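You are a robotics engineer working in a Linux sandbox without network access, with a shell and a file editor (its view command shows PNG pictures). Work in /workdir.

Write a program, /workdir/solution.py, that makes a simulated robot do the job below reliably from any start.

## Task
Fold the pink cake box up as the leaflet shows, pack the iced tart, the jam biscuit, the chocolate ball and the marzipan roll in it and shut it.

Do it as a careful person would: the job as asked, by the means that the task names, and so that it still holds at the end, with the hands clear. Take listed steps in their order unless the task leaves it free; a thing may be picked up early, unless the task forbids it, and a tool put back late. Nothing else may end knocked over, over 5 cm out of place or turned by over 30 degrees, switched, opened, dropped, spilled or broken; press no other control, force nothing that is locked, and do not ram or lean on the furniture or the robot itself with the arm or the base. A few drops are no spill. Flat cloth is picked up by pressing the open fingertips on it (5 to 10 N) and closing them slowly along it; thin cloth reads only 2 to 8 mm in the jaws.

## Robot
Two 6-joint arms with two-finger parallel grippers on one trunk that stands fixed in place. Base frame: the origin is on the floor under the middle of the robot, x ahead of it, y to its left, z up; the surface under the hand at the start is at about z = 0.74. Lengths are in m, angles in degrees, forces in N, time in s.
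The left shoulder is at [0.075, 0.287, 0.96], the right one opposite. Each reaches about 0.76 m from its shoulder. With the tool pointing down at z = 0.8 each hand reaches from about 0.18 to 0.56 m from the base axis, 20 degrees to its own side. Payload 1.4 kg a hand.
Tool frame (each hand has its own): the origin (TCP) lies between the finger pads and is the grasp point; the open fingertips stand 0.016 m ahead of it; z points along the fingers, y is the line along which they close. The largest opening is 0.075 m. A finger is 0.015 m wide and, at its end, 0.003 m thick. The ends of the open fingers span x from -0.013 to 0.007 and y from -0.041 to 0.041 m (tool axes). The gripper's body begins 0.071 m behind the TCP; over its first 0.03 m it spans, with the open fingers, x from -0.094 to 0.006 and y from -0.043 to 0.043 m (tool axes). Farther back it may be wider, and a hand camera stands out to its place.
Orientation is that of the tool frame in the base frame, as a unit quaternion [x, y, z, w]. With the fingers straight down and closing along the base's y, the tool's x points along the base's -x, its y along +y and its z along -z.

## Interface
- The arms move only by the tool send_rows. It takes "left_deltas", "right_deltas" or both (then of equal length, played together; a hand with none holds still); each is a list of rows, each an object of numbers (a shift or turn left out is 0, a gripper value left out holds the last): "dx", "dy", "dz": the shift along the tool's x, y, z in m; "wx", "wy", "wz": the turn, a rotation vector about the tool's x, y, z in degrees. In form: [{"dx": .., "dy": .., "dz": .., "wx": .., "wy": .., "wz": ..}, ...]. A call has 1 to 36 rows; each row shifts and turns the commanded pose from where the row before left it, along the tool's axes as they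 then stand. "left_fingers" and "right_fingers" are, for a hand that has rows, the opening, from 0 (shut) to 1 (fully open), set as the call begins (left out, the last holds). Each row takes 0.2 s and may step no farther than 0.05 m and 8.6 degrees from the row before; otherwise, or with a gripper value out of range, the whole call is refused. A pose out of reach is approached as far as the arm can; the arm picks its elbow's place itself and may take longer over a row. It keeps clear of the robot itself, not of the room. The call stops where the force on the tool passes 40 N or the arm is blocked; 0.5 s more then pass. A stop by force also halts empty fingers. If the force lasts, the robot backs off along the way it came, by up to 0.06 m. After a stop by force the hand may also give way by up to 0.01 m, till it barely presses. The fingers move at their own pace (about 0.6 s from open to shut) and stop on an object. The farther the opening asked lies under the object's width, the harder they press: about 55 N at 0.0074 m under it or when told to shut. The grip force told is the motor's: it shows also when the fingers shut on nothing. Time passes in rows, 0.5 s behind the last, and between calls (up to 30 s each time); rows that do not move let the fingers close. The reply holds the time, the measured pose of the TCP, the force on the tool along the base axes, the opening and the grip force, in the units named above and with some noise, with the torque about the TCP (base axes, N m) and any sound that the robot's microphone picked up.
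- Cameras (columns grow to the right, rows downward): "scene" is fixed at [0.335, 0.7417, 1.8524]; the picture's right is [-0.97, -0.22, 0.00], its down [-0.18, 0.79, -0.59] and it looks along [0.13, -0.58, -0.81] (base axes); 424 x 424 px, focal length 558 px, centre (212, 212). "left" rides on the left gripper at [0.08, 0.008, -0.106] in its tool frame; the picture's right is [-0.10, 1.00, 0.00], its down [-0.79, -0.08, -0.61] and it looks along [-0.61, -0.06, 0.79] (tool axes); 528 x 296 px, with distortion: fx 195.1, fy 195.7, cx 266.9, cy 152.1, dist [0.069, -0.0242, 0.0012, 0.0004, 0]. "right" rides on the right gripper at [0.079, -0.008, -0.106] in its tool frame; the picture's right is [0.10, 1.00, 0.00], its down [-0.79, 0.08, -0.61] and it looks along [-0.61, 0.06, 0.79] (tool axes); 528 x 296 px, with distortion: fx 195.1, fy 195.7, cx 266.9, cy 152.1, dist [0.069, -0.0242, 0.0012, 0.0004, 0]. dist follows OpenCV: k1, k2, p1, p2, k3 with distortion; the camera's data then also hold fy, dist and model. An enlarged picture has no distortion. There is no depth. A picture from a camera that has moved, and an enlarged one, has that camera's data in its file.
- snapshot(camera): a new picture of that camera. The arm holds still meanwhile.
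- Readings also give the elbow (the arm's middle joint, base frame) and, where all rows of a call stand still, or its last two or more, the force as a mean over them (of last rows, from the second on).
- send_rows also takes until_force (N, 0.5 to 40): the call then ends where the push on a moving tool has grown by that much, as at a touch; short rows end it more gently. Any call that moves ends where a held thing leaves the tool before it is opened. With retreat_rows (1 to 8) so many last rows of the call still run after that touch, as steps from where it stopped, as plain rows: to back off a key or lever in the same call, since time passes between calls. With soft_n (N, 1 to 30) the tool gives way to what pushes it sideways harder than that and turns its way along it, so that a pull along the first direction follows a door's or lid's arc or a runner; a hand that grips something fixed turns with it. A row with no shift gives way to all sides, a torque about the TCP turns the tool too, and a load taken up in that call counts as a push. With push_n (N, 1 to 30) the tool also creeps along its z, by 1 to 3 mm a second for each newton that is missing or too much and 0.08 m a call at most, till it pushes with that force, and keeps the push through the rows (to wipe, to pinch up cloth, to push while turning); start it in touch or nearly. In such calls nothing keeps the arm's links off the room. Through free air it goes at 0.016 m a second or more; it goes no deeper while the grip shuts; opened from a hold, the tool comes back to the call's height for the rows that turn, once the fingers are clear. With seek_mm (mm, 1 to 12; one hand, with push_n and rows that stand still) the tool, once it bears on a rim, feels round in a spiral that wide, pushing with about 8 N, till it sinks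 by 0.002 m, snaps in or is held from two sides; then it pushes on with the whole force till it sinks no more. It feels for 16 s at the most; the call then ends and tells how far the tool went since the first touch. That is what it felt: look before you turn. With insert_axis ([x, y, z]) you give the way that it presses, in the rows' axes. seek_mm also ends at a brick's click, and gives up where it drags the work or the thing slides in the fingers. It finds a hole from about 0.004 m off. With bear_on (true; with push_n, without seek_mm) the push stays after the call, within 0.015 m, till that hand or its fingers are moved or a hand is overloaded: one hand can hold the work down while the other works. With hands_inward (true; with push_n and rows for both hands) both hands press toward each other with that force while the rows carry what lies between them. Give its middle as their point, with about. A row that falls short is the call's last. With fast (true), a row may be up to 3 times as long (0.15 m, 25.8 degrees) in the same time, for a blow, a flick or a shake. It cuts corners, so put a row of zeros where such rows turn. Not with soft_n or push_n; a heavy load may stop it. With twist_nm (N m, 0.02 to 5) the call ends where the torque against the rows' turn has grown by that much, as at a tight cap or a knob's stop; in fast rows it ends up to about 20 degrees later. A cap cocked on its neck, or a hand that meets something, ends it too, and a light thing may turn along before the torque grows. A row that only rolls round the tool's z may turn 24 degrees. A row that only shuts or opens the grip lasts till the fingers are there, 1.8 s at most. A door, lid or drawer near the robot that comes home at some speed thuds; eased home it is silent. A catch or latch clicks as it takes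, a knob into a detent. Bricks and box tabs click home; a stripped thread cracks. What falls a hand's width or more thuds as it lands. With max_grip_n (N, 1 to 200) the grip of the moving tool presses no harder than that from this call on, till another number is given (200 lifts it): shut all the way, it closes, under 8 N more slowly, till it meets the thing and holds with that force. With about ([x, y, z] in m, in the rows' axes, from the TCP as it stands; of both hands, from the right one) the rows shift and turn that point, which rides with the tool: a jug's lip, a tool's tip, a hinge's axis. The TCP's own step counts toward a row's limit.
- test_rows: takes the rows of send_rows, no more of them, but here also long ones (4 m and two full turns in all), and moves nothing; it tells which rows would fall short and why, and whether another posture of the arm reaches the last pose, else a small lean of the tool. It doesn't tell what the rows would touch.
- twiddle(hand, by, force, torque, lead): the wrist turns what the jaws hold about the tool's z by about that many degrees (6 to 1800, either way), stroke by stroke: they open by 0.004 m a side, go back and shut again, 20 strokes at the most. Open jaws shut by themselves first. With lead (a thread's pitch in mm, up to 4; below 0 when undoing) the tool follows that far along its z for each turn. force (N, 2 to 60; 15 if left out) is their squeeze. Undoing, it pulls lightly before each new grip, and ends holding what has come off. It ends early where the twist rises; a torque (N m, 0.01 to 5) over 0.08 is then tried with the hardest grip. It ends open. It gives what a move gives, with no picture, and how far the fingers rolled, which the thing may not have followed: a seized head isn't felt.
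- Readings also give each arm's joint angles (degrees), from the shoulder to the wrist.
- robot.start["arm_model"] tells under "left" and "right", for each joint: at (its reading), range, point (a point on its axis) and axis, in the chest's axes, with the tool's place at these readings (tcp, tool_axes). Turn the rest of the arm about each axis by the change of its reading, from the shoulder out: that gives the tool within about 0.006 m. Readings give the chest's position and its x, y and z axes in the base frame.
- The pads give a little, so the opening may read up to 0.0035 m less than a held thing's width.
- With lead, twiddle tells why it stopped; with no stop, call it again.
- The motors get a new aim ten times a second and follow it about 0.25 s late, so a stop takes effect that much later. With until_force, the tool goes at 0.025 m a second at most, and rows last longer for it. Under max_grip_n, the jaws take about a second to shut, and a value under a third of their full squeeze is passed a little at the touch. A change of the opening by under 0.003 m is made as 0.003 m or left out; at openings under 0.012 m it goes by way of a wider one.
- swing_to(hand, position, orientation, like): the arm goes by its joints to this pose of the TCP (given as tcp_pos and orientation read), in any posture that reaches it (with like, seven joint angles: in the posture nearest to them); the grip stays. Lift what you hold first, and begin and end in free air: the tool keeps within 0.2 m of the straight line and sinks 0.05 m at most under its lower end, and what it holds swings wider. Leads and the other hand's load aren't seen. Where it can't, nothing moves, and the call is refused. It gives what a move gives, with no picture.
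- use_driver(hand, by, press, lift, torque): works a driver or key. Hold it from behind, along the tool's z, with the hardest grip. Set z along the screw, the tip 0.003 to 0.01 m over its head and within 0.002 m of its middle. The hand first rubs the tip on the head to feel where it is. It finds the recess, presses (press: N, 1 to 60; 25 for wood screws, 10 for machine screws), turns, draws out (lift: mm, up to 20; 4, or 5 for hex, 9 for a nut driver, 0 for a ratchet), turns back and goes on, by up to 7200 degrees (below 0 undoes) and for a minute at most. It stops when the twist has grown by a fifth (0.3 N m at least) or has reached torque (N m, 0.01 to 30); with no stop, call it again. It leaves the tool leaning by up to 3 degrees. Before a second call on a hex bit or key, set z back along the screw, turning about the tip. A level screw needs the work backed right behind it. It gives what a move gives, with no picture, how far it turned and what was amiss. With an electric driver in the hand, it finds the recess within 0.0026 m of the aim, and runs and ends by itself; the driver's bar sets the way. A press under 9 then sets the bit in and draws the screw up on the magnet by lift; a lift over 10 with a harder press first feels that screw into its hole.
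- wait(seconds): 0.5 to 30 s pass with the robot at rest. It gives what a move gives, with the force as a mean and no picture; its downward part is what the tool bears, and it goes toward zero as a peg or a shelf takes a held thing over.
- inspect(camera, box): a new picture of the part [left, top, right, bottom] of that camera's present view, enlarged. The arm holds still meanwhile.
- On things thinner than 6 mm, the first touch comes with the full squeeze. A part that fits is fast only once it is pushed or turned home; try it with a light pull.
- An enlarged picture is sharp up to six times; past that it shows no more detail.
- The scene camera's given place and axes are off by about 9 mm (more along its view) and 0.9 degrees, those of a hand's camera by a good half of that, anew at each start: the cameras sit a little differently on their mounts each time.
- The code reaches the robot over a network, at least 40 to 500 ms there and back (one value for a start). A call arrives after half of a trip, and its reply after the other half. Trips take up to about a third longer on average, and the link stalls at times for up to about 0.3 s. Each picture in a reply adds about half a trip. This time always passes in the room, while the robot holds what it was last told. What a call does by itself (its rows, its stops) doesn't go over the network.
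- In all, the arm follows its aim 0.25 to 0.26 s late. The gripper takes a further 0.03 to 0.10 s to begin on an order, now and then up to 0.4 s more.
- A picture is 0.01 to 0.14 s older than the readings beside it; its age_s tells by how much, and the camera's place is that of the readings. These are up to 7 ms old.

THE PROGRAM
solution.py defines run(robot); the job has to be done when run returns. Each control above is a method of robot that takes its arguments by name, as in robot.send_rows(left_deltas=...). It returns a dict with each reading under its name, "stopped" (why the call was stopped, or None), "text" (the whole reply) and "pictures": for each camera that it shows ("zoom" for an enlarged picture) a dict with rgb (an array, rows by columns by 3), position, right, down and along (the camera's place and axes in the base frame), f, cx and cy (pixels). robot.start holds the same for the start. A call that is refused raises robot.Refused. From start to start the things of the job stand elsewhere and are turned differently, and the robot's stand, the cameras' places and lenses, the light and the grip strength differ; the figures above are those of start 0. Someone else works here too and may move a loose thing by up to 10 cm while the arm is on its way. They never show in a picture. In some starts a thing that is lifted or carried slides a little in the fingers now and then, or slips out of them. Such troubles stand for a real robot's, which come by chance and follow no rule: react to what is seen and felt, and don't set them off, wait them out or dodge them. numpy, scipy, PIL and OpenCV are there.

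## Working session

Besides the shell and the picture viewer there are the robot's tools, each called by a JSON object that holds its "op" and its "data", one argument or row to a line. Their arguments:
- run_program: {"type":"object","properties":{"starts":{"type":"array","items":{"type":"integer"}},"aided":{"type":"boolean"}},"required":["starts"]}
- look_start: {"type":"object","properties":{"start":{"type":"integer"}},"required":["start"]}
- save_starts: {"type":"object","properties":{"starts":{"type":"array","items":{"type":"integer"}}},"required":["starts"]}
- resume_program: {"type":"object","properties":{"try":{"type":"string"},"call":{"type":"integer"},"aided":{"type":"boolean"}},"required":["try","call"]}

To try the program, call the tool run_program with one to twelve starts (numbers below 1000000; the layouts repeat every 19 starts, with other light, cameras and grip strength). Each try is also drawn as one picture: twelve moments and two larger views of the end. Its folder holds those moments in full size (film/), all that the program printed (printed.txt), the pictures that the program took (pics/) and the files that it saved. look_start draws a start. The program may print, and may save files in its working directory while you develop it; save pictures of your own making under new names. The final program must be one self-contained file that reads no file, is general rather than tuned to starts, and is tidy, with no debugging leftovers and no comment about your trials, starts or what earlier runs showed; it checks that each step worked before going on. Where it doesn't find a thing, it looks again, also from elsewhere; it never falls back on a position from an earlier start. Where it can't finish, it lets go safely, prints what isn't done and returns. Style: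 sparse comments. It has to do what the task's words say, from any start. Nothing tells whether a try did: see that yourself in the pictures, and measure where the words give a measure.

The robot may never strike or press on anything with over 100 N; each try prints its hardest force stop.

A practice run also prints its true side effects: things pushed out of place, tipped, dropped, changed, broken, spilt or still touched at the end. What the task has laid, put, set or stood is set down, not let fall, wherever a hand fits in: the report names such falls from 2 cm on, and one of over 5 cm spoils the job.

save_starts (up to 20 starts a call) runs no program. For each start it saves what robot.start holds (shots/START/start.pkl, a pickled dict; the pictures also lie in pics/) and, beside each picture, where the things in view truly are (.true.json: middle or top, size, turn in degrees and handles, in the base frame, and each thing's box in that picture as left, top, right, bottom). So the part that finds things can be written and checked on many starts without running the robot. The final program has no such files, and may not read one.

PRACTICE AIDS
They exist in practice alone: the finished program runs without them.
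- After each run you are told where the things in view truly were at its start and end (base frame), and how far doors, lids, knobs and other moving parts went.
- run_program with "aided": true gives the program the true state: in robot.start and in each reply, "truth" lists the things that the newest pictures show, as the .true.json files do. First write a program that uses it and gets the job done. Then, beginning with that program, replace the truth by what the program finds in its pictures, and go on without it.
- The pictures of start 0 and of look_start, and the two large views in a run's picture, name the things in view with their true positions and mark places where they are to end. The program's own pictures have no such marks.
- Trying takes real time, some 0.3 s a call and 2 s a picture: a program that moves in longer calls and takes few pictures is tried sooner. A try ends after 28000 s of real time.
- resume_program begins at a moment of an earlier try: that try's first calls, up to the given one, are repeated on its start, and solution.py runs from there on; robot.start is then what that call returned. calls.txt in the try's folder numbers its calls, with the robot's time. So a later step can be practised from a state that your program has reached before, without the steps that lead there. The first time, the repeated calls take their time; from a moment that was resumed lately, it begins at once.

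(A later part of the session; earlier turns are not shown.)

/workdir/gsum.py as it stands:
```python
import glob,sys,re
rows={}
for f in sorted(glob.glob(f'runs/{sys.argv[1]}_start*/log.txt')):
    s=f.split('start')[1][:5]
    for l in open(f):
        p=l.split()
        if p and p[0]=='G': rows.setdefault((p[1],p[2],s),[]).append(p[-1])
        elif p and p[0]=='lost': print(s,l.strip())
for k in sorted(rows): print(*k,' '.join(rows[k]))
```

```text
truly, parts that move: pink cake box right inner wall turns from 90 (shut) to 0 (open) degrees: 0 at the start, 0 to 0 on the way, -0 at the end; pink cake box front wall turns from 90 (shut) to 0 (open) degrees: 0 at the start, 0 to 0 on the way, 0 at the end; pink cake box right front ear turns from 90 (shut) to 0 (open) degrees: -0 at the start, -0 to -0 on the way, 0 at the end; pink cake box right outer wall turns from 90 (shut) to 0 (open) degrees: -0 at the start, -0 to -0 on the way, 0 at the end; pink cake box right wall top turns from 90 (shut) to 0 (open) degrees: 0 at the start, 0 to 0 on the way, -0 at the end; pink cake box right back ear turns from 90 (shut) to 0 (open) degrees: 0 at the start, 0 to 0 on the way, 0 at the end; pink cake box back wall turns from 90 (shut) to 0 (open) degrees: -0 at the start, -0 to -0 on the way, -0 at the end; pink cake box left front ear turns from 90 (shut) to 0 (open) degrees: -0 at the start, -0 to -0 on the way, -0 at the end

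start 72851: the program ran to its end; ended at 477 s after 233 calls; force stops 0; side effects: none; picture: runs/133_start72851/film.png
truly, at the start (base frame, m): pink cake box middle [0.488, 0.182, 0.741], turned -62.0 degrees; iced tart middle [0.53, -0.366, 0.756], turned 103.0 degrees; pink cake box inside top [0.492, 0.184, 0.742], turned -62.0 degrees; jam biscuit middle [0.509, -0.273, 0.756], turned 103.0 degrees; chocolate ball middle [0.647, -0.34, 0.759], turned 103.0 degrees; marzipan roll middle [0.626, -0.246, 0.756], turned 109.0 degrees; pink cake box front wall middle [0.414, 0.142, 0.741], turned to 0.0 degrees (shut 90.0, open 0.0); pink cake box right front ear middle [0.47, 0.042, 0.741], turned to -0.0 degrees (shut 90.0, open 0.0); pink cake box left front ear middle [0.361, 0.243, 0.741], turned to -0.0 degrees (shut 90.0, open 0.0); pink cake box right outer wall middle [0.544, 0.079, 0.741], turned to -0.0 degrees (shut 90.0, open 0.0); pink cake box right wall top middle [0.557, 0.054, 0.741], turned to 0.0 degrees (shut 90.0, open 0.0); pink cake box right inner wall middle [0.571, 0.029, 0.741], turned to 0.0 degrees (shut 90.0, open 0.0); pink cake box left outer wall middle [0.433, 0.285, 0.741], turned to -0.0 degrees (shut 90.0, open 0.0); pink cake box left wall top middle [0.419, 0.31, 0.741], turned to 0.0 degrees (shut 90.0, open 0.0); pink cake box left inner wall middle [0.406, 0.334, 0.741], turned to 0.0 degrees (shut 90.0, open 0.0); pink cake box back wall middle [0.563, 0.222, 0.741], turned to -0.0 degrees (shut 90.0, open 0.0)
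truly, at the end (base frame, m): pink cake box middle [0.488, 0.182, 0.741], turned -62.0 degrees; iced tart middle [0.528, -0.372, 0.756], turned 104.0 degrees; pink cake box inside top [0.492, 0.184, 0.742], turned -62.0 degrees; jam biscuit middle [0.509, -0.289, 0.756], turned 105.0 degrees; chocolate ball middle [0.644, -0.351, 0.759], turned 103.0 degrees; marzipan roll middle [0.621, -0.262, 0.756], turned 117.0 degrees; cake sheet middle [0.581, -0.331, 0.744], turned 105.0 degrees; pink cake box left inner wall middle [0.406, 0.334, 0.741], turned to 0.0 degrees (shut 90.0, open 0.0); pink cake box left wall top middle [0.419, 0.31, 0.741], turned to 0.0 degrees (shut 90.0, open 0.0); pink cake box right inner wall middle [0.571, 0.029, 0.741], turned to 0.0 degrees (shut 90.0, open 0.0); pink cake box left outer wall middle [0.433, 0.285, 0.741], turned to -0.0 degrees (shut 90.0, open 0.0); pink cake box left front ear middle [0.361, 0.243, 0.741], turned to -0.0 degrees (shut 90.0, open 0.0); pink cake box right wall top middle [0.557, 0.054, 0.741], turned to 0.0 degrees (shut 90.0, open 0.0); pink cake box left back ear middle [0.507, 0.322, 0.741], turned to 0.0 degrees (shut 90.0, open 0.0); pink cake box right front ear middle [0.47, 0.042, 0.741], turned to -0.0 degrees (shut 90.0, open 0.0); pink cake box right outer wall middle [0.544, 0.079, 0.741], turned to -0.0 degrees (shut 90.0, open 0.0)
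truly, parts that move: pink cake box front wall turns from 90 (shut) to 0 (open) degrees: 0 at the start, 0 to 0 on the way, 0 at the end; pink cake box right front ear turns from 90 (shut) to 0 (open) degrees: -0 at the start, -0 to -0 on the way, -0 at the end; pink cake box left front ear turns from 90 (shut) to 0 (open) degrees: -0 at the start, -0 to -0 on the way, -0 at the end; pink cake box right outer wall turns from 90 (shut) to 0 (open) degrees: -0 at the start, -0 to -0 on the way, -0 at the end; pink cake box right wall top turns from 90 (shut) to 0 (open) degrees: 0 at the start, 0 to 0 on the way, 0 at the end; pink cake box right inner wall turns from 90 (shut) to 0 (open) degrees: 0 at the start, 0 to 0 on the way, 0 at the end; pink cake box left outer wall turns from 90 (shut) to 0 (open) degrees: -0 at the start, -0 to -0 on the way, -0 at the end; pink cake box left wall top turns from 90 (shut) to 0 (open) degrees: 0 at the start, 0 to 0 on the way, 0 at the end

start 72970: the program ran to its end; ended at 474 s after 231 calls; force stops 0; side effects: cakebox ball broken; picture: runs/133_start72970/film.png
truly, at the start (base frame, m): pink cake box middle [0.304, 0.107, 0.741], turned -93.0 degrees; iced tart middle [0.414, -0.267, 0.756], turned 144.0 degrees; pink cake box inside top [0.308, 0.107, 0.742], turned -93.0 degrees; jam biscuit middle [0.336, -0.211, 0.756], turned 144.0 degrees; chocolate ball middle [0.484, -0.17, 0.759], turned 144.0 degrees; marzipan roll middle [0.406, -0.114, 0.756], turned 150.0 degrees; pink cake box back wall middle [0.388, 0.103, 0.741], turned to -0.0 degrees (shut 90.0, open 0.0); pink cake box right outer wall middle [0.298, -0.009, 0.741], turned to -0.0 degrees (shut 90.0, open 0.0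); pink cake box front wall middle [0.22, 0.112, 0.741], turned to 0.0 degrees (shut 90.0, open 0.0); cake sheet middle [0.41, -0.191, 0.744], turned 144.0 degrees; pink cake box right back ear middle [0.381, -0.01, 0.741], turned to 0.0 degrees (shut 90.0, open 0.0); pink cake box right wall top middle [0.297, -0.038, 0.741], turned to 0.0 degrees (shut 90.0, open 0.0); pink cake box right front ear middle [0.216, -0.002, 0.741], turned to -0.0 degrees (shut 90.0, open 0.0); pink cake box right inner wall middle [0.296, -0.066, 0.741], turned to 0.0 degrees (shut 90.0, open 0.0); pink cake box left outer wall middle [0.31, 0.224, 0.741], turned to -0.0 degrees (shut 90.0, open 0.0); pink cake box lid middle [0.472, 0.099, 0.741], turned to -0.0 degrees (shut 90.0, open 0.0)
truly, at the end (base frame, m): pink cake box middle [0.291, 0.129, 0.741], turned -97.0 degrees; iced tart middle [0.413, -0.241, 0.756], turned 148.0 degrees; pink cake box inside top [0.295, 0.129, 0.742], turned -97.0 degrees; jam biscuit middle [0.322, -0.187, 0.756], turned 151.0 degrees; chocolate ball middle [0.484, -0.152, 0.759], turned 150.0 degrees; marzipan roll middle [0.399, -0.089, 0.756], turned 152.0 degrees; cake sheet middle [0.407, -0.156, 0.744], turned 149.0 degrees; pink cake box right back ear middle [0.359, 0.006, 0.741], turned to -0.0 degrees (shut 90.0, open 0.0); pink cake box right lid wing middle [0.447, 0.007, 0.741], turned to 0.0 degrees (shut 90.0, open 0.0); pink cake box right inner wall middle [0.27, -0.043, 0.741], turned to 0.0 degrees (shut 90.0, open 0.0); pink cake box right wall top middle [0.273, -0.015, 0.741], turned to 0.0 degrees (shut 90.0, open 0.0); pink cake box right outer wall middle [0.277, 0.013, 0.741], turned to -0.0 degrees (shut 90.0, open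 0.0); pink cake box lid middle [0.457, 0.109, 0.741], turned to 0.0 degrees (shut 90.0, open 0.0); pink cake box back wall middle [0.375, 0.119, 0.741], turned to -0.0 degrees (shut 90.0, open 0.0); pink cake box tuck flap middle [0.537, 0.099, 0.741], turned to 0.0 degrees (shut 90.0, open 0.0); pink cake box right front ear middle [0.195, 0.026, 0.741], turned to 0.0 degrees (shut 90.0, open 0.0)
truly, parts that move: pink cake box back wall turns from 90 (shut) to 0 (open) degrees: -0 at the start, -0 to -0 on the way, -0 at the end; pink cake box right outer wall turns from 90 (shut) to 0 (open) degrees: -0 at the start, -0 to -0 on the way, -0 at the end; pink cake box front wall turns from 90 (shut) to 0 (open) degrees: 0 at the start, 0 to 0 on the way, 0 at the end; pink cake box right back ear turns from 90 (shut) to 0 (open) degrees: 0 at the start, 0 to 0 on the way, -0 at the end; pink cake box right wall top turns from 90 (shut) to 0 (open) degrees: 0 at the start, 0 to 0 on the way, 0 at the end; pink cake box right front ear turns from 90 (shut) to 0 (open) degrees: -0 at the start, -0 to -0 on the way, 0 at the end; pink cake box right inner wall turns from 90 (shut) to 0 (open) degrees: 0 at the start, 0 to 0 on the way, 0 at the end; pink cake box left outer wall turns from 90 (shut) to 0 (open) degrees: -0 at the start, -0 to -0 on the way, -0 at the end

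start 72441: the program ran to its end; ended at 516 s after 231 calls; force stops 0; side effects: cakebox ball broken; picture: runs/133_start72441/film.png
truly, at the start (base frame, m): pink cake box middle [0.364, 0.221, 0.741], turned -141.0 degrees; iced tart middle [0.468, -0.179, 0.756], turned -45.0 degrees; pink cake box inside top [0.366, 0.217, 0.742], turned -141.0 degrees; jam biscuit middle [0.536, -0.247, 0.756], turned -45.0 degrees; chocolate ball middle [0.384, -0.265, 0.759], turned -45.0 degrees; marzipan roll middle [0.452, -0.332, 0.756], turned -39.0 degrees; pink cake box right back ear middle [0.328, 0.084, 0.741], turned to 0.0 degrees (shut 90.0, open 0.0); pink cake box right outer wall middle [0.273, 0.146, 0.741], turned to -0.0 degrees (shut 90.0, open 0.0); pink cake box right wall top middle [0.251, 0.128, 0.741], turned to 0.0 degrees (shut 90.0, open 0.0); pink cake box right inner wall middle [0.23, 0.111, 0.741], turned to 0.0 degrees (shut 90.0, open 0.0); pink cake box right lid wing middle [0.393, 0.024, 0.741], turned to 0.0 degrees (shut 90.0, open 0.0); pink cake box back wall middle [0.417, 0.155, 0.741], turned to -0.0 degrees (shut 90.0, open 0.0); pink cake box lid middle [0.47, 0.091, 0.741], turned to 0.0 degrees (shut 90.0, open 0.0); pink cake box right front ear middle [0.223, 0.212, 0.741], turned to -0.0 degrees (shut 90.0, open 0.0); pink cake box front wall middle [0.31, 0.286, 0.741], turned to 0.0 degrees (shut 90.0, open 0.0); pink cake box tuck flap middle [0.521, 0.029, 0.741], turned to 0.0 degrees (shut 90.0, open 0.0)
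truly, at the end (base frame, m): pink cake box middle [0.364, 0.221, 0.741], turned -141.0 degrees; iced tart middle [0.459, -0.185, 0.756], turned -40.0 degrees; pink cake box inside top [0.366, 0.217, 0.742], turned -141.0 degrees; jam biscuit middle [0.531, -0.245, 0.756], turned -44.0 degrees; chocolate ball middle [0.447, -0.23, 0.755], turned -42.0 degrees; marzipan roll middle [0.445, -0.332, 0.757], turned -38.0 degrees; cake sheet middle [0.459, -0.251, 0.744], turned -45.0 degrees; pink cake box left front ear middle [0.399, 0.357, 0.741], turned to -0.0 degrees (shut 90.0, open 0.0); pink cake box front wall middle [0.31, 0.286, 0.741], turned to 0.0 degrees (shut 90.0, open 0.0); pink cake box left outer wall middle [0.454, 0.295, 0.741], turned to -0.0 degrees (shut 90.0, open 0.0); pink cake box left wall top middle [0.476, 0.313, 0.741], turned to 0.0 degrees (shut 90.0, open 0.0); pink cake box left inner wall middle [0.498, 0.33, 0.741], turned to 0.0 degrees (shut 90.0, open 0.0); pink cake box right front ear middle [0.223, 0.212, 0.741], turned to -0.0 degrees (shut 90.0, open 0.0); pink cake box right lid wing middle [0.393, 0.024, 0.741], turned to 0.0 degrees (shut 90.0, open 0.0); pink cake box left back ear middle [0.505, 0.229, 0.741], turned to 0.0 degrees (shut 90.0, open 0.0); pink cake box tuck flap middle [0.521, 0.029, 0.741], turned to 0.0 degrees (shut 90.0, open 0.0)
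truly, parts that move: pink cake box right back ear turns from 90 (shut) to 0 (open) degrees: 0 at the start, 0 to 0 on the way, 0 at the end; pink cake box right outer wall turns from 90 (shut) to 0 (open) degrees: -0 at the start, -0 to -0 on the way, -0 at the end; pink cake box right wall top turns from 90 (shut) to 0 (open) degrees: 0 at the start, 0 to 0 on the way, 0 at the end; pink cake box right inner wall turns from 90 (shut) to 0 (open) degrees: 0 at the start, 0 to 0 on the way, 0 at the end; pink cake box right lid wing turns from 90 (shut) to 0 (open) degrees: 0 at the start, 0 to 0 on the way, 0 at the end; pink cake box back wall turns from 90 (shut) to 0 (open) degrees: -0 at the start, -0 to -0 on the way, -0 at the end; pink cake box lid turns from 90 (shut) to 0 (open) degrees: 0 at the start, 0 to 0 on the way, 0 at the end; pink cake box right front ear turns from 90 (shut) to 0 (open) degrees: -0 at the start, -0 to -0 on the way, -0 at the end

start 73003: the program ran to its end; ended at 365 s after 179 calls; force stops 0; side effects: cakebox sheet was pushed out of place; picture: runs/133_start73003/film.png
truly, at the start (base frame, m): pink cake box middle [0.488, 0.182, 0.741], turned -62.0 degrees; iced tart middle [0.53, -0.366, 0.756], turned 103.0 degrees; pink cake box inside top [0.492, 0.184, 0.742], turned -62.0 degrees; jam biscuit middle [0.509, -0.273, 0.756], turned 103.0 degrees; chocolate ball middle [0.647, -0.34, 0.759], turned 103.0 degrees; marzipan roll middle [0.626, -0.246, 0.756], turned 109.0 degrees; pink cake box front wall middle [0.414, 0.142, 0.741], turned to 0.0 degrees (shut 90.0, open 0.0); pink cake box right front ear middle [0.47, 0.042, 0.741], turned to -0.0 degrees (shut 90.0, open 0.0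); pink cake box left front ear middle [0.361, 0.243, 0.741], turned to -0.0 degrees (shut 90.0, open 0.0); pink cake box right outer wall middle [0.544, 0.079, 0.741], turned to -0.0 degrees (shut 90.0, open 0.0); pink cake box right wall top middle [0.557, 0.054, 0.741], turned to 0.0 degrees (shut 90.0, open 0.0); pink cake box left outer wall middle [0.433, 0.285, 0.741], turned to -0.0 degrees (shut 90.0, open 0.0); pink cake box right inner wall middle [0.571, 0.029, 0.741], turned to 0.0 degrees (shut 90.0, open 0.0); pink cake box left wall top middle [0.419, 0.31, 0.741], turned to 0.0 degrees (shut 90.0, open 0.0); pink cake box left inner wall middle [0.406, 0.334, 0.741], turned to 0.0 degrees (shut 90.0, open 0.0); pink cake box back wall middle [0.563, 0.222, 0.741], turned to -0.0 degrees (shut 90.0, open 0.0)
truly, at the end (base frame, m): pink cake box middle [0.488, 0.182, 0.741], turned -62.0 degrees; iced tart middle [0.541, -0.401, 0.756], turned 102.0 degrees; pink cake box inside top [0.492, 0.184, 0.742], turned -62.0 degrees; jam biscuit middle [0.516, -0.313, 0.756], turned 100.0 degrees; chocolate ball middle [0.655, -0.363, 0.759], turned 104.0 degrees; marzipan roll middle [0.639, -0.288, 0.756], turned 111.0 degrees; cake sheet middle [0.594, -0.356, 0.744], turned 104.0 degrees; pink cake box left inner wall middle [0.406, 0.334, 0.741], turned to 0.0 degrees (shut 90.0, open 0.0); pink cake box right inner wall middle [0.571, 0.029, 0.741], turned to 0.0 degrees (shut 90.0, open 0.0); pink cake box left wall top middle [0.419, 0.31, 0.741], turned to 0.0 degrees (shut 90.0, open 0.0); pink cake box left outer wall middle [0.433, 0.285, 0.741], turned to -0.0 degrees (shut 90.0, open 0.0); pink cake box right wall top middle [0.557, 0.054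, 0.741], turned to 0.0 degrees (shut 90.0, open 0.0); pink cake box left front ear middle [0.361, 0.243, 0.741], turned to -0.0 degrees (shut 90.0, open 0.0); pink cake box right front ear middle [0.47, 0.042, 0.741], turned to -0.0 degrees (shut 90.0, open 0.0); pink cake box left back ear middle [0.507, 0.322, 0.741], turned to 0.0 degrees (shut 90.0, open 0.0); pink cake box right outer wall middle [0.544, 0.079, 0.741], turned to -0.0 degrees (shut 90.0, open 0.0)
truly, parts that move: pink cake box front wall turns from 90 (shut) to 0 (open) degrees: 0 at the start, 0 to 0 on the way, 0 at the end; pink cake box right front ear turns from 90 (shut) to 0 (open) degrees: -0 at the start, -0 to -0 on the way, -0 at the end; pink cake box left front ear turns from 90 (shut) to 0 (open) degrees: -0 at the start, -0 to -0 on the way, -0 at the end; pink cake box right outer wall turns from 90 (shut) to 0 (open) degrees: -0 at the start, -0 to -0 on the way, -0 at the end; pink cake box right wall top turns from 90 (shut) to 0 (open) degrees: 0 at the start, 0 to 0 on the way, 0 at the end; pink cake box left outer wall turns from 90 (shut) to 0 (open) degrees: -0 at the start, -0 to -0 on the way, -0 at the end; pink cake box right inner wall turns from 90 (shut) to 0 (open) degrees: 0 at the start, 0 to 0 on the way, 0 at the end; pink cake box left wall top turns from 90 (shut) to 0 (open) degrees: 0 at the start, 0 to 0 on the way, 0 at the end

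start 73205: the program ran to its end; ended at 519 s after 231 calls; force stops 0; side effects: cakebox cave broken; cakebox ball broken; picture: runs/133_start73205/film.png
truly, at the start (base frame, m): pink cake box middle [0.336, 0.229, 0.741], turned -94.0 degrees; iced tart middle [0.392, -0.104, 0.756], turned -33.0 degrees; pink cake box inside top [0.34, 0.228, 0.742], turned -94.0 degrees; jam biscuit middle [0.472, -0.156, 0.756], turned -33.0 degrees; chocolate ball middle [0.327, -0.205, 0.759], turned -33.0 degrees; marzipan roll middle [0.408, -0.257, 0.756], turned -27.0 degrees; cake sheet middle [0.4, -0.181, 0.744], turned -33.0 degrees; pink cake box right outer wall middle [0.327, 0.112, 0.741], turned to -0.0 degrees (shut 90.0, open 0.0); pink cake box right front ear middle [0.245, 0.121, 0.741], turned to -0.0 degrees (shut 90.0, open 0.0); pink cake box right wall top middle [0.325, 0.084, 0.741], turned to 0.0 degrees (shut 90.0, open 0.0); pink cake box right inner wall middle [0.323, 0.056, 0.741], turned to 0.0 degrees (shut 90.0, open 0.0); pink cake box front wall middle [0.252, 0.235, 0.741], turned to 0.0 degrees (shut 90.0, open 0.0); pink cake box right back ear middle [0.41, 0.109, 0.741], turned to 0.0 degrees (shut 90.0, open 0.0); pink cake box back wall middle [0.421, 0.222, 0.741], turned to -0.0 degrees (shut 90.0, open 0.0); pink cake box right lid wing middle [0.498, 0.114, 0.741], turned to 0.0 degrees (shut 90.0, open 0.0); pink cake box left outer wall middle [0.345, 0.345, 0.741], turned to -0.0 degrees (shut 90.0, open 0.0)
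truly, at the end (base frame, m): pink cake box middle [0.336, 0.229, 0.741], turned -94.0 degrees; iced tart middle [0.392, -0.074, 0.756], turned -35.0 degrees; pink cake box inside top [0.34, 0.228, 0.742], turned -94.0 degrees; jam biscuit middle [0.471, -0.144, 0.756], turned -33.0 degrees; chocolate ball middle [0.329, -0.169, 0.759], turned -36.0 degrees; marzipan roll middle [0.402, -0.216, 0.756], turned -27.0 degrees; cake sheet middle [0.399, -0.138, 0.744], turned -28.0 degrees; pink cake box left inner wall middle [0.35, 0.401, 0.741], turned to 0.0 degrees (shut 90.0, open 0.0); pink cake box left wall top middle [0.347, 0.374, 0.741], turned to 0.0 degrees (shut 90.0, open 0.0); pink cake box left front ear middle [0.262, 0.349, 0.741], turned to -0.0 degrees (shut 90.0, open 0.0); pink cake box left outer wall middle [0.345, 0.345, 0.741], turned to -0.0 degrees (shut 90.0, open 0.0); pink cake box left back ear middle [0.428, 0.336, 0.741], turned to 0.0 degrees (shut 90.0, open 0.0); pink cake box right inner wall middle [0.323, 0.056, 0.741], turned to 0.0 degrees (shut 90.0, open 0.0); pink cake box front wall middle [0.252, 0.235, 0.741], turned to 0.0 degrees (shut 90.0, open 0.0); pink cake box right wall top middle [0.325, 0.084, 0.741], turned to 0.0 degrees (shut 90.0, open 0.0); pink cake box right back ear middle [0.41, 0.109, 0.741], turned to 0.0 degrees (shut 90.0, open 0.0)
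truly, parts that move: pink cake box right outer wall turns from 90 (shut) to 0 (open) degrees: -0 at the start, -0 to -0 on the way, -0 at the end; pink cake box right front ear turns from 90 (shut) to 0 (open) degrees: -0 at the start, -0 to -0 on the way, -0 at the end; pink cake box right wall top turns from 90 (shut) to 0 (open) degrees: 0 at the start, 0 to 0 on the way, 0 at the end; pink cake box right inner wall turns from 90 (shut) to 0 (open) degrees: 0 at the start, 0 to 0 on the way, 0 at the end; pink cake box front wall turns from 90 (shut) to 0 (open) degrees: 0 at the start, 0 to 0 on the way, 0 at the end; pink cake box right back ear turns from 90 (shut) to 0 (open) degrees: 0 at the start, 0 to 0 on the way, 0 at the end; pink cake box back wall turns from 90 (shut) to 0 (open) degrees: -0 at the start, -0 to -0 on the way, -0 at the end; pink cake box right lid wing turns from 90 (shut) to 0 (open) degrees: 0 at the start, 0 to 0 on the way, 0 at the end

start 73306: the program ran to its end; ended at 483 s after 231 calls; force stops 0; side effects: none; picture: runs/133_start73306/film.png
truly, at the start (base frame, m): pink cake box middle [0.306, 0.146, 0.741], turned -55.0 degrees; iced tart middle [0.321, -0.196, 0.756], turned -14.0 degrees; pink cake box inside top [0.309, 0.148, 0.742], turned -55.0 degrees; jam biscuit middle [0.414, -0.219, 0.756], turned -14.0 degrees; chocolate ball middle [0.292, -0.313, 0.759], turned -14.0 degrees; marzipan roll middle [0.386, -0.336, 0.756], turned -8.0 degrees; pink cake box right front ear middle [0.302, 0.005, 0.741], turned to -0.0 degrees (shut 90.0, open 0.0); pink cake box front wall middle [0.237, 0.098, 0.741], turned to 0.0 degrees (shut 90.0, open 0.0); pink cake box right outer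 wall middle [0.372, 0.049, 0.741], turned to -0.0 degrees (shut 90.0, open 0.0); pink cake box right wall top middle [0.388, 0.026, 0.741], turned to 0.0 degrees (shut 90.0, open 0.0); pink cake box right inner wall middle [0.404, 0.003, 0.741], turned to 0.0 degrees (shut 90.0, open 0.0); cake sheet middle [0.353, -0.266, 0.744], turned -14.0 degrees; pink cake box right back ear middle [0.439, 0.099, 0.741], turned to 0.0 degrees (shut 90.0, open 0.0); pink cake box back wall middle [0.376, 0.194, 0.741], turned to -0.0 degrees (shut 90.0, open 0.0); pink cake box left front ear middle [0.173, 0.192, 0.741], turned to -0.0 degrees (shut 90.0, open 0.0); pink cake box left outer wall middle [0.239, 0.242, 0.741], turned to -0.0 degrees (shut 90.0, open 0.0)
truly, at the end (base frame, m): pink cake box middle [0.306, 0.146, 0.741], turned -55.0 degrees; iced tart middle [0.34, -0.202, 0.756], turned -6.0 degrees; pink cake box inside top [0.309, 0.148, 0.742], turned -55.0 degrees; jam biscuit middle [0.433, -0.218, 0.756], turned -13.0 degrees; chocolate ball middle [0.324, -0.315, 0.759], turned -19.0 degrees; marzipan roll middle [0.401, -0.33, 0.756], turned -6.0 degrees; cake sheet middle [0.384, -0.265, 0.744], turned -11.0 degrees; pink cake box left lid wing middle [0.388, 0.326, 0.741], turned to 0.0 degrees (shut 90.0, open 0.0); pink cake box left back ear middle [0.309, 0.287, 0.741], turned to 0.0 degrees (shut 90.0, open 0.0); pink cake box left inner wall middle [0.208, 0.288, 0.741], turned to 0.0 degrees (shut 90.0, open 0.0); pink cake box left wall top middle [0.223, 0.265, 0.741], turned to 0.0 degrees (shut 90.0, open 0.0); pink cake box left outer wall middle [0.239, 0.242, 0.741], turned to -0.0 degrees (shut 90.0, open 0.0); pink cake box lid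 middle [0.444, 0.241, 0.741], turned to -0.0 degrees (shut 90.0, open 0.0); pink cake box right inner wall middle [0.404, 0.003, 0.741], turned to 0.0 degrees (shut 90.0, open 0.0); pink cake box tuck flap middle [0.51, 0.286, 0.741], turned to -0.0 degrees (shut 90.0, open 0.0); pink cake box back wall middle [0.376, 0.194, 0.741], turned to -0.0 degrees (shut 90.0, open 0.0)
truly, parts that move: pink cake box right front ear turns from 90 (shut) to 0 (open) degrees: -0 at the start, -0 to -0 on the way, -0 at the end; pink cake box front wall turns from 90 (shut) to 0 (open) degrees: 0 at the start, 0 to 0 on the way, 0 at the end; pink cake box right outer wall turns from 90 (shut) to 0 (open) degrees: -0 at the start, -0 to -0 on the way, -0 at the end; pink cake box right wall top turns from 90 (shut) to 0 (open) degrees: 0 at the start, 0 to 0 on the way, 0 at the end; pink cake box right inner wall turns from 90 (shut) to 0 (open) degrees: 0 at the start, 0 to 0 on the way, 0 at the end; pink cake box right back ear turns from 90 (shut) to 0 (open) degrees: 0 at the start, 0 to 0 on the way, 0 at the end; pink cake box back wall turns from 90 (shut) to 0 (open) degrees: -0 at the start, -0 to -0 on the way, -0 at the end; pink cake box left front ear turns from 90 (shut) to 0 (open) degrees: -0 at the start, -0 to -0 on the way, -0 at the end

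start 73811: the program ran to its end; ended at 477 s after 231 calls; force stops 0; side effects: cakebox ball broken; picture: runs/133_start73811/film.png
truly, at the start (base frame, m): pink cake box middle [0.35, 0.167, 0.741], turned -110.0 degrees; iced tart middle [0.341, -0.169, 0.756], turned -36.0 degrees; pink cake box inside top [0.354, 0.166, 0.742], turned -110.0 degrees; jam biscuit middle [0.419, -0.226, 0.756], turned -36.0 degrees; chocolate ball middle [0.271, -0.266, 0.759], turned -36.0 degrees; marzipan roll middle [0.348, -0.323, 0.756], turned -30.0 degrees; pink cake box right outer wall middle [0.311, 0.057, 0.741], turned to -0.0 degrees (shut 90.0, open 0.0); pink cake box right wall top middle [0.302, 0.03, 0.741], turned to 0.0 degrees (shut 90.0, open 0.0); pink cake box right inner wall middle [0.292, 0.004, 0.741], turned to 0.0 degrees (shut 90.0, open 0.0); pink cake box right back ear middle [0.39, 0.032, 0.741], turned to 0.0 degrees (shut 90.0, open 0.0); pink cake box right front ear middle [0.234, 0.087, 0.741], turned to -0.0 degrees (shut 90.0, open 0.0); pink cake box back wall middle [0.43, 0.139, 0.741], turned to -0.0 degrees (shut 90.0, open 0.0); pink cake box front wall middle [0.271, 0.195, 0.741], turned to 0.0 degrees (shut 90.0, open 0.0); pink cake box right lid wing middle [0.477, 0.014, 0.741], turned to 0.0 degrees (shut 90.0, open 0.0); pink cake box lid middle [0.509, 0.111, 0.741], turned to -0.0 degrees (shut 90.0, open 0.0); cake sheet middle [0.345, -0.246, 0.744], turned -36.0 degrees
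truly, at the end (base frame, m): pink cake box middle [0.35, 0.167, 0.741], turned -110.0 degrees; iced tart middle [0.362, -0.155, 0.756], turned -30.0 degrees; pink cake box inside top [0.354, 0.166, 0.742], turned -110.0 degrees; jam biscuit middle [0.425, -0.221, 0.756], turned -40.0 degrees; chocolate ball middle [0.29, -0.281, 0.754], turned -33.0 degrees; marzipan roll middle [0.365, -0.307, 0.756], turned -29.0 degrees; cake sheet middle [0.368, -0.227, 0.744], turned -35.0 degrees; pink cake box left front ear middle [0.311, 0.302, 0.741], turned to -0.0 degrees (shut 90.0, open 0.0); pink cake box left inner wall middle [0.409, 0.33, 0.741], turned to 0.0 degrees (shut 90.0, open 0.0); pink cake box left wall top middle [0.399, 0.304, 0.741], turned to 0.0 degrees (shut 90.0, open 0.0); pink cake box left outer wall middle [0.39, 0.277, 0.741], turned to -0.0 degrees (shut 90.0, open 0.0); pink cake box right inner wall middle [0.292, 0.004, 0.741], turned to 0.0 degrees (shut 90.0, open 0.0); pink cake box front wall middle [0.271, 0.195, 0.741], turned to 0.0 degrees (shut 90.0, open 0.0); pink cake box right lid wing middle [0.477, 0.014, 0.741], turned to 0.0 degrees (shut 90.0, open 0.0); pink cake box right back ear middle [0.39, 0.032, 0.741], turned to 0.0 degrees (shut 90.0, open 0.0); pink cake box left back ear middle [0.467, 0.247, 0.741], turned to 0.0 degrees (shut 90.0, open 0.0)
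truly, parts that move: pink cake box right outer wall turns from 90 (shut) to 0 (open) degrees: -0 at the start, -0 to -0 on the way, -0 at the end; pink cake box right wall top turns from 90 (shut) to 0 (open) degrees: 0 at the start, 0 to 0 on the way, 0 at the end; pink cake box right inner wall turns from 90 (shut) to 0 (open) degrees: 0 at the start, 0 to 0 on the way, 0 at the end; pink cake box right back ear turns from 90 (shut) to 0 (open) degrees: 0 at the start, 0 to 0 on the way, 0 at the end; pink cake box right front ear turns from 90 (shut) to 0 (open) degrees: -0 at the start, -0 to -0 on the way, -0 at the end; pink cake box back wall turns from 90 (shut) to 0 (open) degrees: -0 at the start, -0 to -0 on the way, -0 at the end; pink cake box front wall turns from 90 (shut) to 0 (open) degrees: 0 at the start, 0 to 0 on the way, 0 at the end; pink cake box right lid wing turns from 90 (shut) to 0 (open) degrees: 0 at the start, 0 to 0 on the way, 0 at the end
```

```bash
cd /workdir; python3 gsum.py 133
```

```text
70671 lost marzipan roll
73003 lost marzipan roll
73104 lost marzipan roll
E ball 73104 33.9/4.4>33.9/4.2 34.7/3.2 33.5/4.9 33.5/5.8>33.5/5.4 34.3/3.5 34.7/3.8 34.7/3.4>34.7/3.6 34.7/3.5 34.7/4.3 34.7/4.0>34.7/3.2 34.7/3.6 28.1/20.0 30.8/2.5>30.8/2.4
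E ball 73508 36.2/2.3>36.2/2.2 36.8/2.6 34.9/3.8 35.0/4.1>35.0/4.1 35.0/3.7 38.3/1.0 36.8/2.4>36.8/2.5 33.7/4.6 33.7/5.2 33.7/5.0>33.7/5.7 33.8/5.0 34.7/3.6 33.8/4.9>33.8/5.0
E ball 73811 38.3/1.6>21.2/0.1! 0.0/18.4 5.5/2.2 36.5/2.2>36.5/2.0 35.1/2.6 30.7/17.4 35.1/4.0>12.5/0.1! 0.0/18.5 0.0/40.9 0.0/8.3>0.0/7.9 0.0/3.0 0.0/28.0 0.0/8.0>0.0/8.8
E biscuit 70671 40.6/3.2>40.6/3.6 42.9/1.5 42.2/1.5 39.6/4.4>39.6/3.6 42.2/2.1 39.6/4.2 42.2/2.1>42.2/2.3 39.9/3.5 42.2/2.0 39.6/3.9>39.6/3.3 42.2/2.4 39.6/3.7 42.2/2.2>42.2/2.1
E biscuit 72441 43.2/1.9>43.2/1.3 43.6/2.0 42.8/2.3 43.6/1.9>43.6/1.4 43.6/1.7 43.2/1.7 40.3/3.8>40.3/3.7 42.8/2.2 42.5/1.9 40.3/3.8>40.3/3.6 41.4/3.0 40.0/4.3 40.3/3.9>40.3/3.6
E biscuit 72851 41.4/2.4>41.4/2.7 42.8/1.7 43.3/1.9 43.7/1.5>43.7/1.4 41.4/3.0 37.6/6.6 37.2/5.7>37.2/6.3 39.3/3.8 40.7/2.4 39.5/3.4>39.5/3.1 39.1/3.7 40.7/2.3 39.3/4.2>39.3/3.7
E biscuit 73003 41.7/2.6>41.7/2.4 42.1/1.8 42.5/2.2 39.8/3.8>39.8/3.6 37.1/6.2 41.0/2.2 38.6/3.8>38.6/4.3 38.6/4.6 38.6/3.5 40.2/3.1>40.2/2.6 41.0/2.3 40.6/2.9 41.0/2.4>41.0/2.1
E biscuit 73205 41.7/2.0>41.7/2.6 34.2/2.4 36.6/3.3 32.4/16.8>33.0/5.9 32.4/6.2 33.6/4.6 33.9/3.9>33.9/4.3 33.6/4.3 32.7/5.8 35.1/3.4>35.1/2.7 34.8/3.5 33.9/4.1 34.2/3.8>34.2/4.1
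E roll 72970 21.8/4.0>21.8/4.1 21.8/4.1 21.8/4.5 19.9/6.7>19.9/6.0 22.6/2.4 20.7/5.1 22.2/2.5>21.8/2.2 21.8/3.4 20.7/4.4 20.7/4.6>20.7/4.6 20.7/4.3 22.2/1.5 22.6/1.4>22.6/1.8
E roll 73306 21.5/5.0>21.5/4.6 23.7/1.4 21.1/5.9 21.8/4.3>21.8/4.2 21.1/6.1 22.6/2.8 21.5/5.0>21.5/4.5 24.1/1.4 22.6/3.6 21.5/4.6>21.5/4.8 21.5/5.2 21.5/4.4 21.5/4.7>21.5/5.0
E tart 72970 46.8/2.4>46.8/3.1 44.1/5.6 47.6/1.9 48.8/2.2>48.8/1.2 47.6/2.2 47.6/2.0 48.8/1.2>48.8/1.8 47.6/2.2 47.6/2.5 47.2/2.0>47.2/2.7 47.6/2.2 47.6/1.7 45.2/3.0>45.2/3.8
E tart 73306 47.4/1.7>47.4/2.3 47.4/2.4 47.4/2.0 47.4/1.7>47.4/2.0 47.4/2.2 51.1/2.1 47.0/2.3>47.0/1.7 47.4/2.1 47.4/1.9 47.4/2.1>47.4/2.1 47.4/2.3 47.4/2.5 44.0/4.8>44.0/4.6
G ball 70671 34.3/3.9>34.3/3.3 35.0/3.3 34.7/3.5 34.7/3.5>34.7/3.9 34.7/3.8 34.7/3.5 34.7/3.3>34.7/4.0 35.3/2.9 35.0/3.0 34.7/3.1>34.7/3.6 34.7/4.0 34.7/3.7 34.7/3.8>34.7/3.3
G ball 72441 36.7/1.8>36.7/2.0 36.4/2.6 35.3/3.0 37.1/2.1>7.2/0.0! 0.0/38.7 0.0/39.8 0.0/12.4>0.0/13.3 0.0/11.0 0.0/3.2 0.0/2.0>0.0/2.0 0.0/5.8 0.0/22.3 0.0/29.0>0.0/28.4
G ball 72851 34.4/4.0>34.4/3.6 36.1/2.5 35.1/3.7 34.9/3.1>34.9/3.4 34.9/3.6 34.9/3.3 36.3/2.5>36.3/2.3 35.1/3.4 34.9/3.1 34.9/4.0>34.9/3.4 34.2/4.4 34.4/3.7 34.7/3.7>34.7/3.6
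G ball 73003 34.3/3.5>34.3/3.9 35.1/3.3 35.1/3.1 35.1/3.2>35.1/2.7 34.7/3.3 35.1/2.8 34.7/3.2>34.7/3.5 34.3/4.4 35.1/3.3 35.1/3.0>35.1/3.2 35.1/3.1 34.7/3.6 34.7/3.8>34.7/3.8
G ball 73205 36.9/2.0>36.9/2.1 36.6/2.2 34.8/3.6 35.1/3.5>35.1/2.9 34.5/3.6 34.5/4.1 34.8/3.4>34.8/3.4 34.8/3.3 36.3/3.1 35.1/3.4>35.1/3.2 30.9/5.4 33.6/2.4 31.5/4.9>31.5/4.8
G biscuit 72970 41.7/2.1>41.7/2.2 42.1/1.9 41.0/2.8 40.6/2.4>40.6/2.3 40.6/3.1 38.2/5.4 41.0/3.2>41.0/2.4 37.8/5.7 40.2/3.4 41.0/3.2>41.0/2.3 38.2/5.5 41.0/3.0 38.6/4.6>38.6/5.1
G biscuit 73306 41.4/2.5>41.4/2.5 40.3/3.0 40.3/2.9 40.3/2.9>40.3/3.3 40.3/3.5 39.6/3.8 40.7/2.8>40.7/3.0 42.2/2.0 40.7/2.5 38.9/4.2>38.9/4.2 40.7/2.8 38.9/4.4 40.7/2.6>40.7/2.8
G roll 73508 20.5/6.9>20.5/7.0 22.3/3.5 22.2/3.2 22.8/2.6>22.8/3.3 22.6/2.7 22.4/3.6 23.0/1.9>23.0/2.5 21.9/4.3 22.6/3.1 20.5/7.7>20.5/7.4 22.4/3.5 22.9/2.7 22.6/2.6>22.6/2.8
G roll 73811 22.9/2.9>22.9/2.6 21.7/4.2 21.7/4.6 21.2/6.0>21.2/5.7 21.5/4.9 21.5/4.8 22.3/3.7>22.3/3.6 23.2/2.4 21.2/5.6 21.5/5.2>21.5/4.9 22.3/3.0 21.5/4.7 20.9/6.3>20.9/6.2
G tart 73104 47.6/1.9>47.6/2.0 43.3/5.4 47.6/1.1 46.8/2.7>46.8/2.6 47.6/1.6 44.9/4.0 41.0/9.1>37.1/7.1 41.3/2.2 41.0/2.2 37.4/6.4>37.4/6.2 41.3/2.1 41.0/2.3 41.3/2.5>41.3/2.0
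G tart 73508 46.8/2.8>46.8/2.3 47.5/2.2 47.5/2.4 47.2/2.4>47.2/2.8 47.6/1.6 47.3/2.2 47.5/2.7>47.5/2.0 46.4/2.8 47.5/2.7 46.4/3.4>46.4/3.0 47.5/2.8 47.2/2.5 47.5/2.0>47.5/2.0
G tart 73811 47.6/2.3>47.6/2.2 47.3/1.9 47.6/1.8 46.4/2.8>46.7/2.8 47.3/2.9 47.6/1.8 46.4/2.9>46.4/2.7 47.6/1.9 47.0/2.1 47.6/1.9>47.6/1.9 46.4/2.6 47.6/2.0 46.4/2.7>46.4/2.1
H ball 72970 34.7/3.8>34.7/3.5 34.7/4.0 34.7/3.4 33.9/4.2>33.9/4.3 33.9/4.3 36.3/2.4 35.1/3.5>35.1/3.5 33.9/5.1 33.9/4.0 33.5/5.5>33.5/5.5 33.5/5.0 29.6/1.9 28.1/6.0>28.1/6.9
H ball 73306 36.3/3.2>36.3/2.7 35.2/3.6 36.6/2.4 36.3/2.5>36.3/2.4 35.2/3.5 36.6/2.4 34.8/4.1>34.8/4.2 36.3/2.3 35.2/3.2 34.0/4.4>34.0/4.6 35.2/2.6 33.7/5.1 34.8/3.4>34.8/3.8
H biscuit 73104 41.0/2.6>41.0/2.0 41.0/2.3 42.1/1.4 40.2/3.5>40.2/3.4 40.2/3.6 40.2/3.3 41.0/2.6>41.0/3.1 40.6/3.3 40.6/3.3 40.6/2.4>40.6/3.6 40.6/3.0 40.6/3.0 40.6/3.3>40.6/2.7
H biscuit 73508 43.0/1.4>43.0/2.1 43.7/1.3 42.3/1.9 41.1/2.7>41.1/2.9 42.5/2.4 39.6/3.9 40.5/3.5>40.5/2.8 42.0/2.3 39.7/3.5 40.7/3.1>40.7/2.8 42.2/2.4 40.9/3.2 40.7/3.2>40.7/3.2
H biscuit 73811 41.5/2.4>41.5/2.5 40.6/2.8 40.6/2.8 40.6/2.7>40.6/3.0 42.0/2.1 40.9/3.4 40.6/2.8>40.6/2.9 40.6/3.2 40.6/2.7 42.0/1.9>42.0/2.0 40.3/3.1 40.3/3.2 40.9/3.0>40.9/2.3
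H roll 72441 22.0/3.8>22.0/3.8 22.0/3.9 20.9/5.1 21.2/5.0>21.2/4.9 21.2/4.5 23.0/2.6 22.0/4.2>22.0/4.3 22.7/3.2 21.6/4.5 21.6/4.6>21.6/4.7 21.6/4.5 21.6/4.4 20.2/5.9>20.2/6.4
H roll 72851 21.6/4.2>21.6/4.0 21.0/6.1 22.9/2.8 21.0/5.2>21.0/5.5 21.2/5.5 21.4/5.6 23.1/2.5>23.1/2.1 21.2/5.1 21.4/5.1 23.1/2.3>23.1/1.9 21.2/5.5 23.1/2.5 21.2/5.4>21.2/5.8
H roll 73205 20.1/5.7>20.1/6.2 21.9/2.9 20.7/4.7 21.6/2.6>21.6/2.9 22.2/2.2 21.9/2.3 21.0/4.4>21.0/4.1 22.5/2.3 21.9/1.6 21.9/2.8>21.9/2.3 22.5/2.3 21.9/2.0 22.5/1.7>22.5/2.3
H tart 70671 47.5/2.0>47.5/1.9 45.2/4.3 47.5/2.5 47.2/2.0>47.2/2.2 47.5/2.0 46.5/2.7 47.2/2.5>47.2/2.0 47.5/1.8 47.5/2.7 47.2/2.2>47.2/2.2 47.5/2.2 47.5/1.3 47.5/1.6>47.5/2.5
H tart 72441 46.4/2.6>46.4/2.5 43.9/7.7 46.4/2.7 47.2/2.1>47.2/2.0 47.5/2.2 44.6/4.4 47.5/2.4>47.5/2.0 46.8/3.5 49.0/1.5 47.5/2.5>45.0/4.2 47.5/2.1 47.5/2.4 47.5/2.3>47.5/1.8
H tart 72851 47.5/2.1>47.5/1.8 47.5/2.2 47.5/1.9 47.5/1.9>47.5/2.2 46.4/2.6 47.5/1.5 47.5/1.8>47.5/1.9 47.0/1.9 47.5/1.6 47.0/2.3>47.0/2.4 47.5/2.0 47.3/2.1 47.5/1.8>47.5/2.5
H tart 73003 47.6/1.6>47.6/1.9 46.4/2.6 47.2/2.0 47.6/1.9>47.6/2.3 46.4/2.0 47.6/2.2 47.6/2.8>47.6/1.9 47.6/2.0 47.2/2.2 47.6/1.9>47.6/1.8 46.4/2.5 47.6/1.8 47.2/2.3>47.2/2.2
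H tart 73205 47.1/2.4>47.1/2.3 47.7/2.2 47.1/2.2 47.7/1.9>47.7/2.5 47.4/2.6 47.7/2.3 47.1/2.0>47.1/1.9 47.7/1.9 46.8/2.6 46.5/2.6>46.5/2.7 46.8/2.4 46.5/2.5 47.1/2.4>47.1/2.4
```

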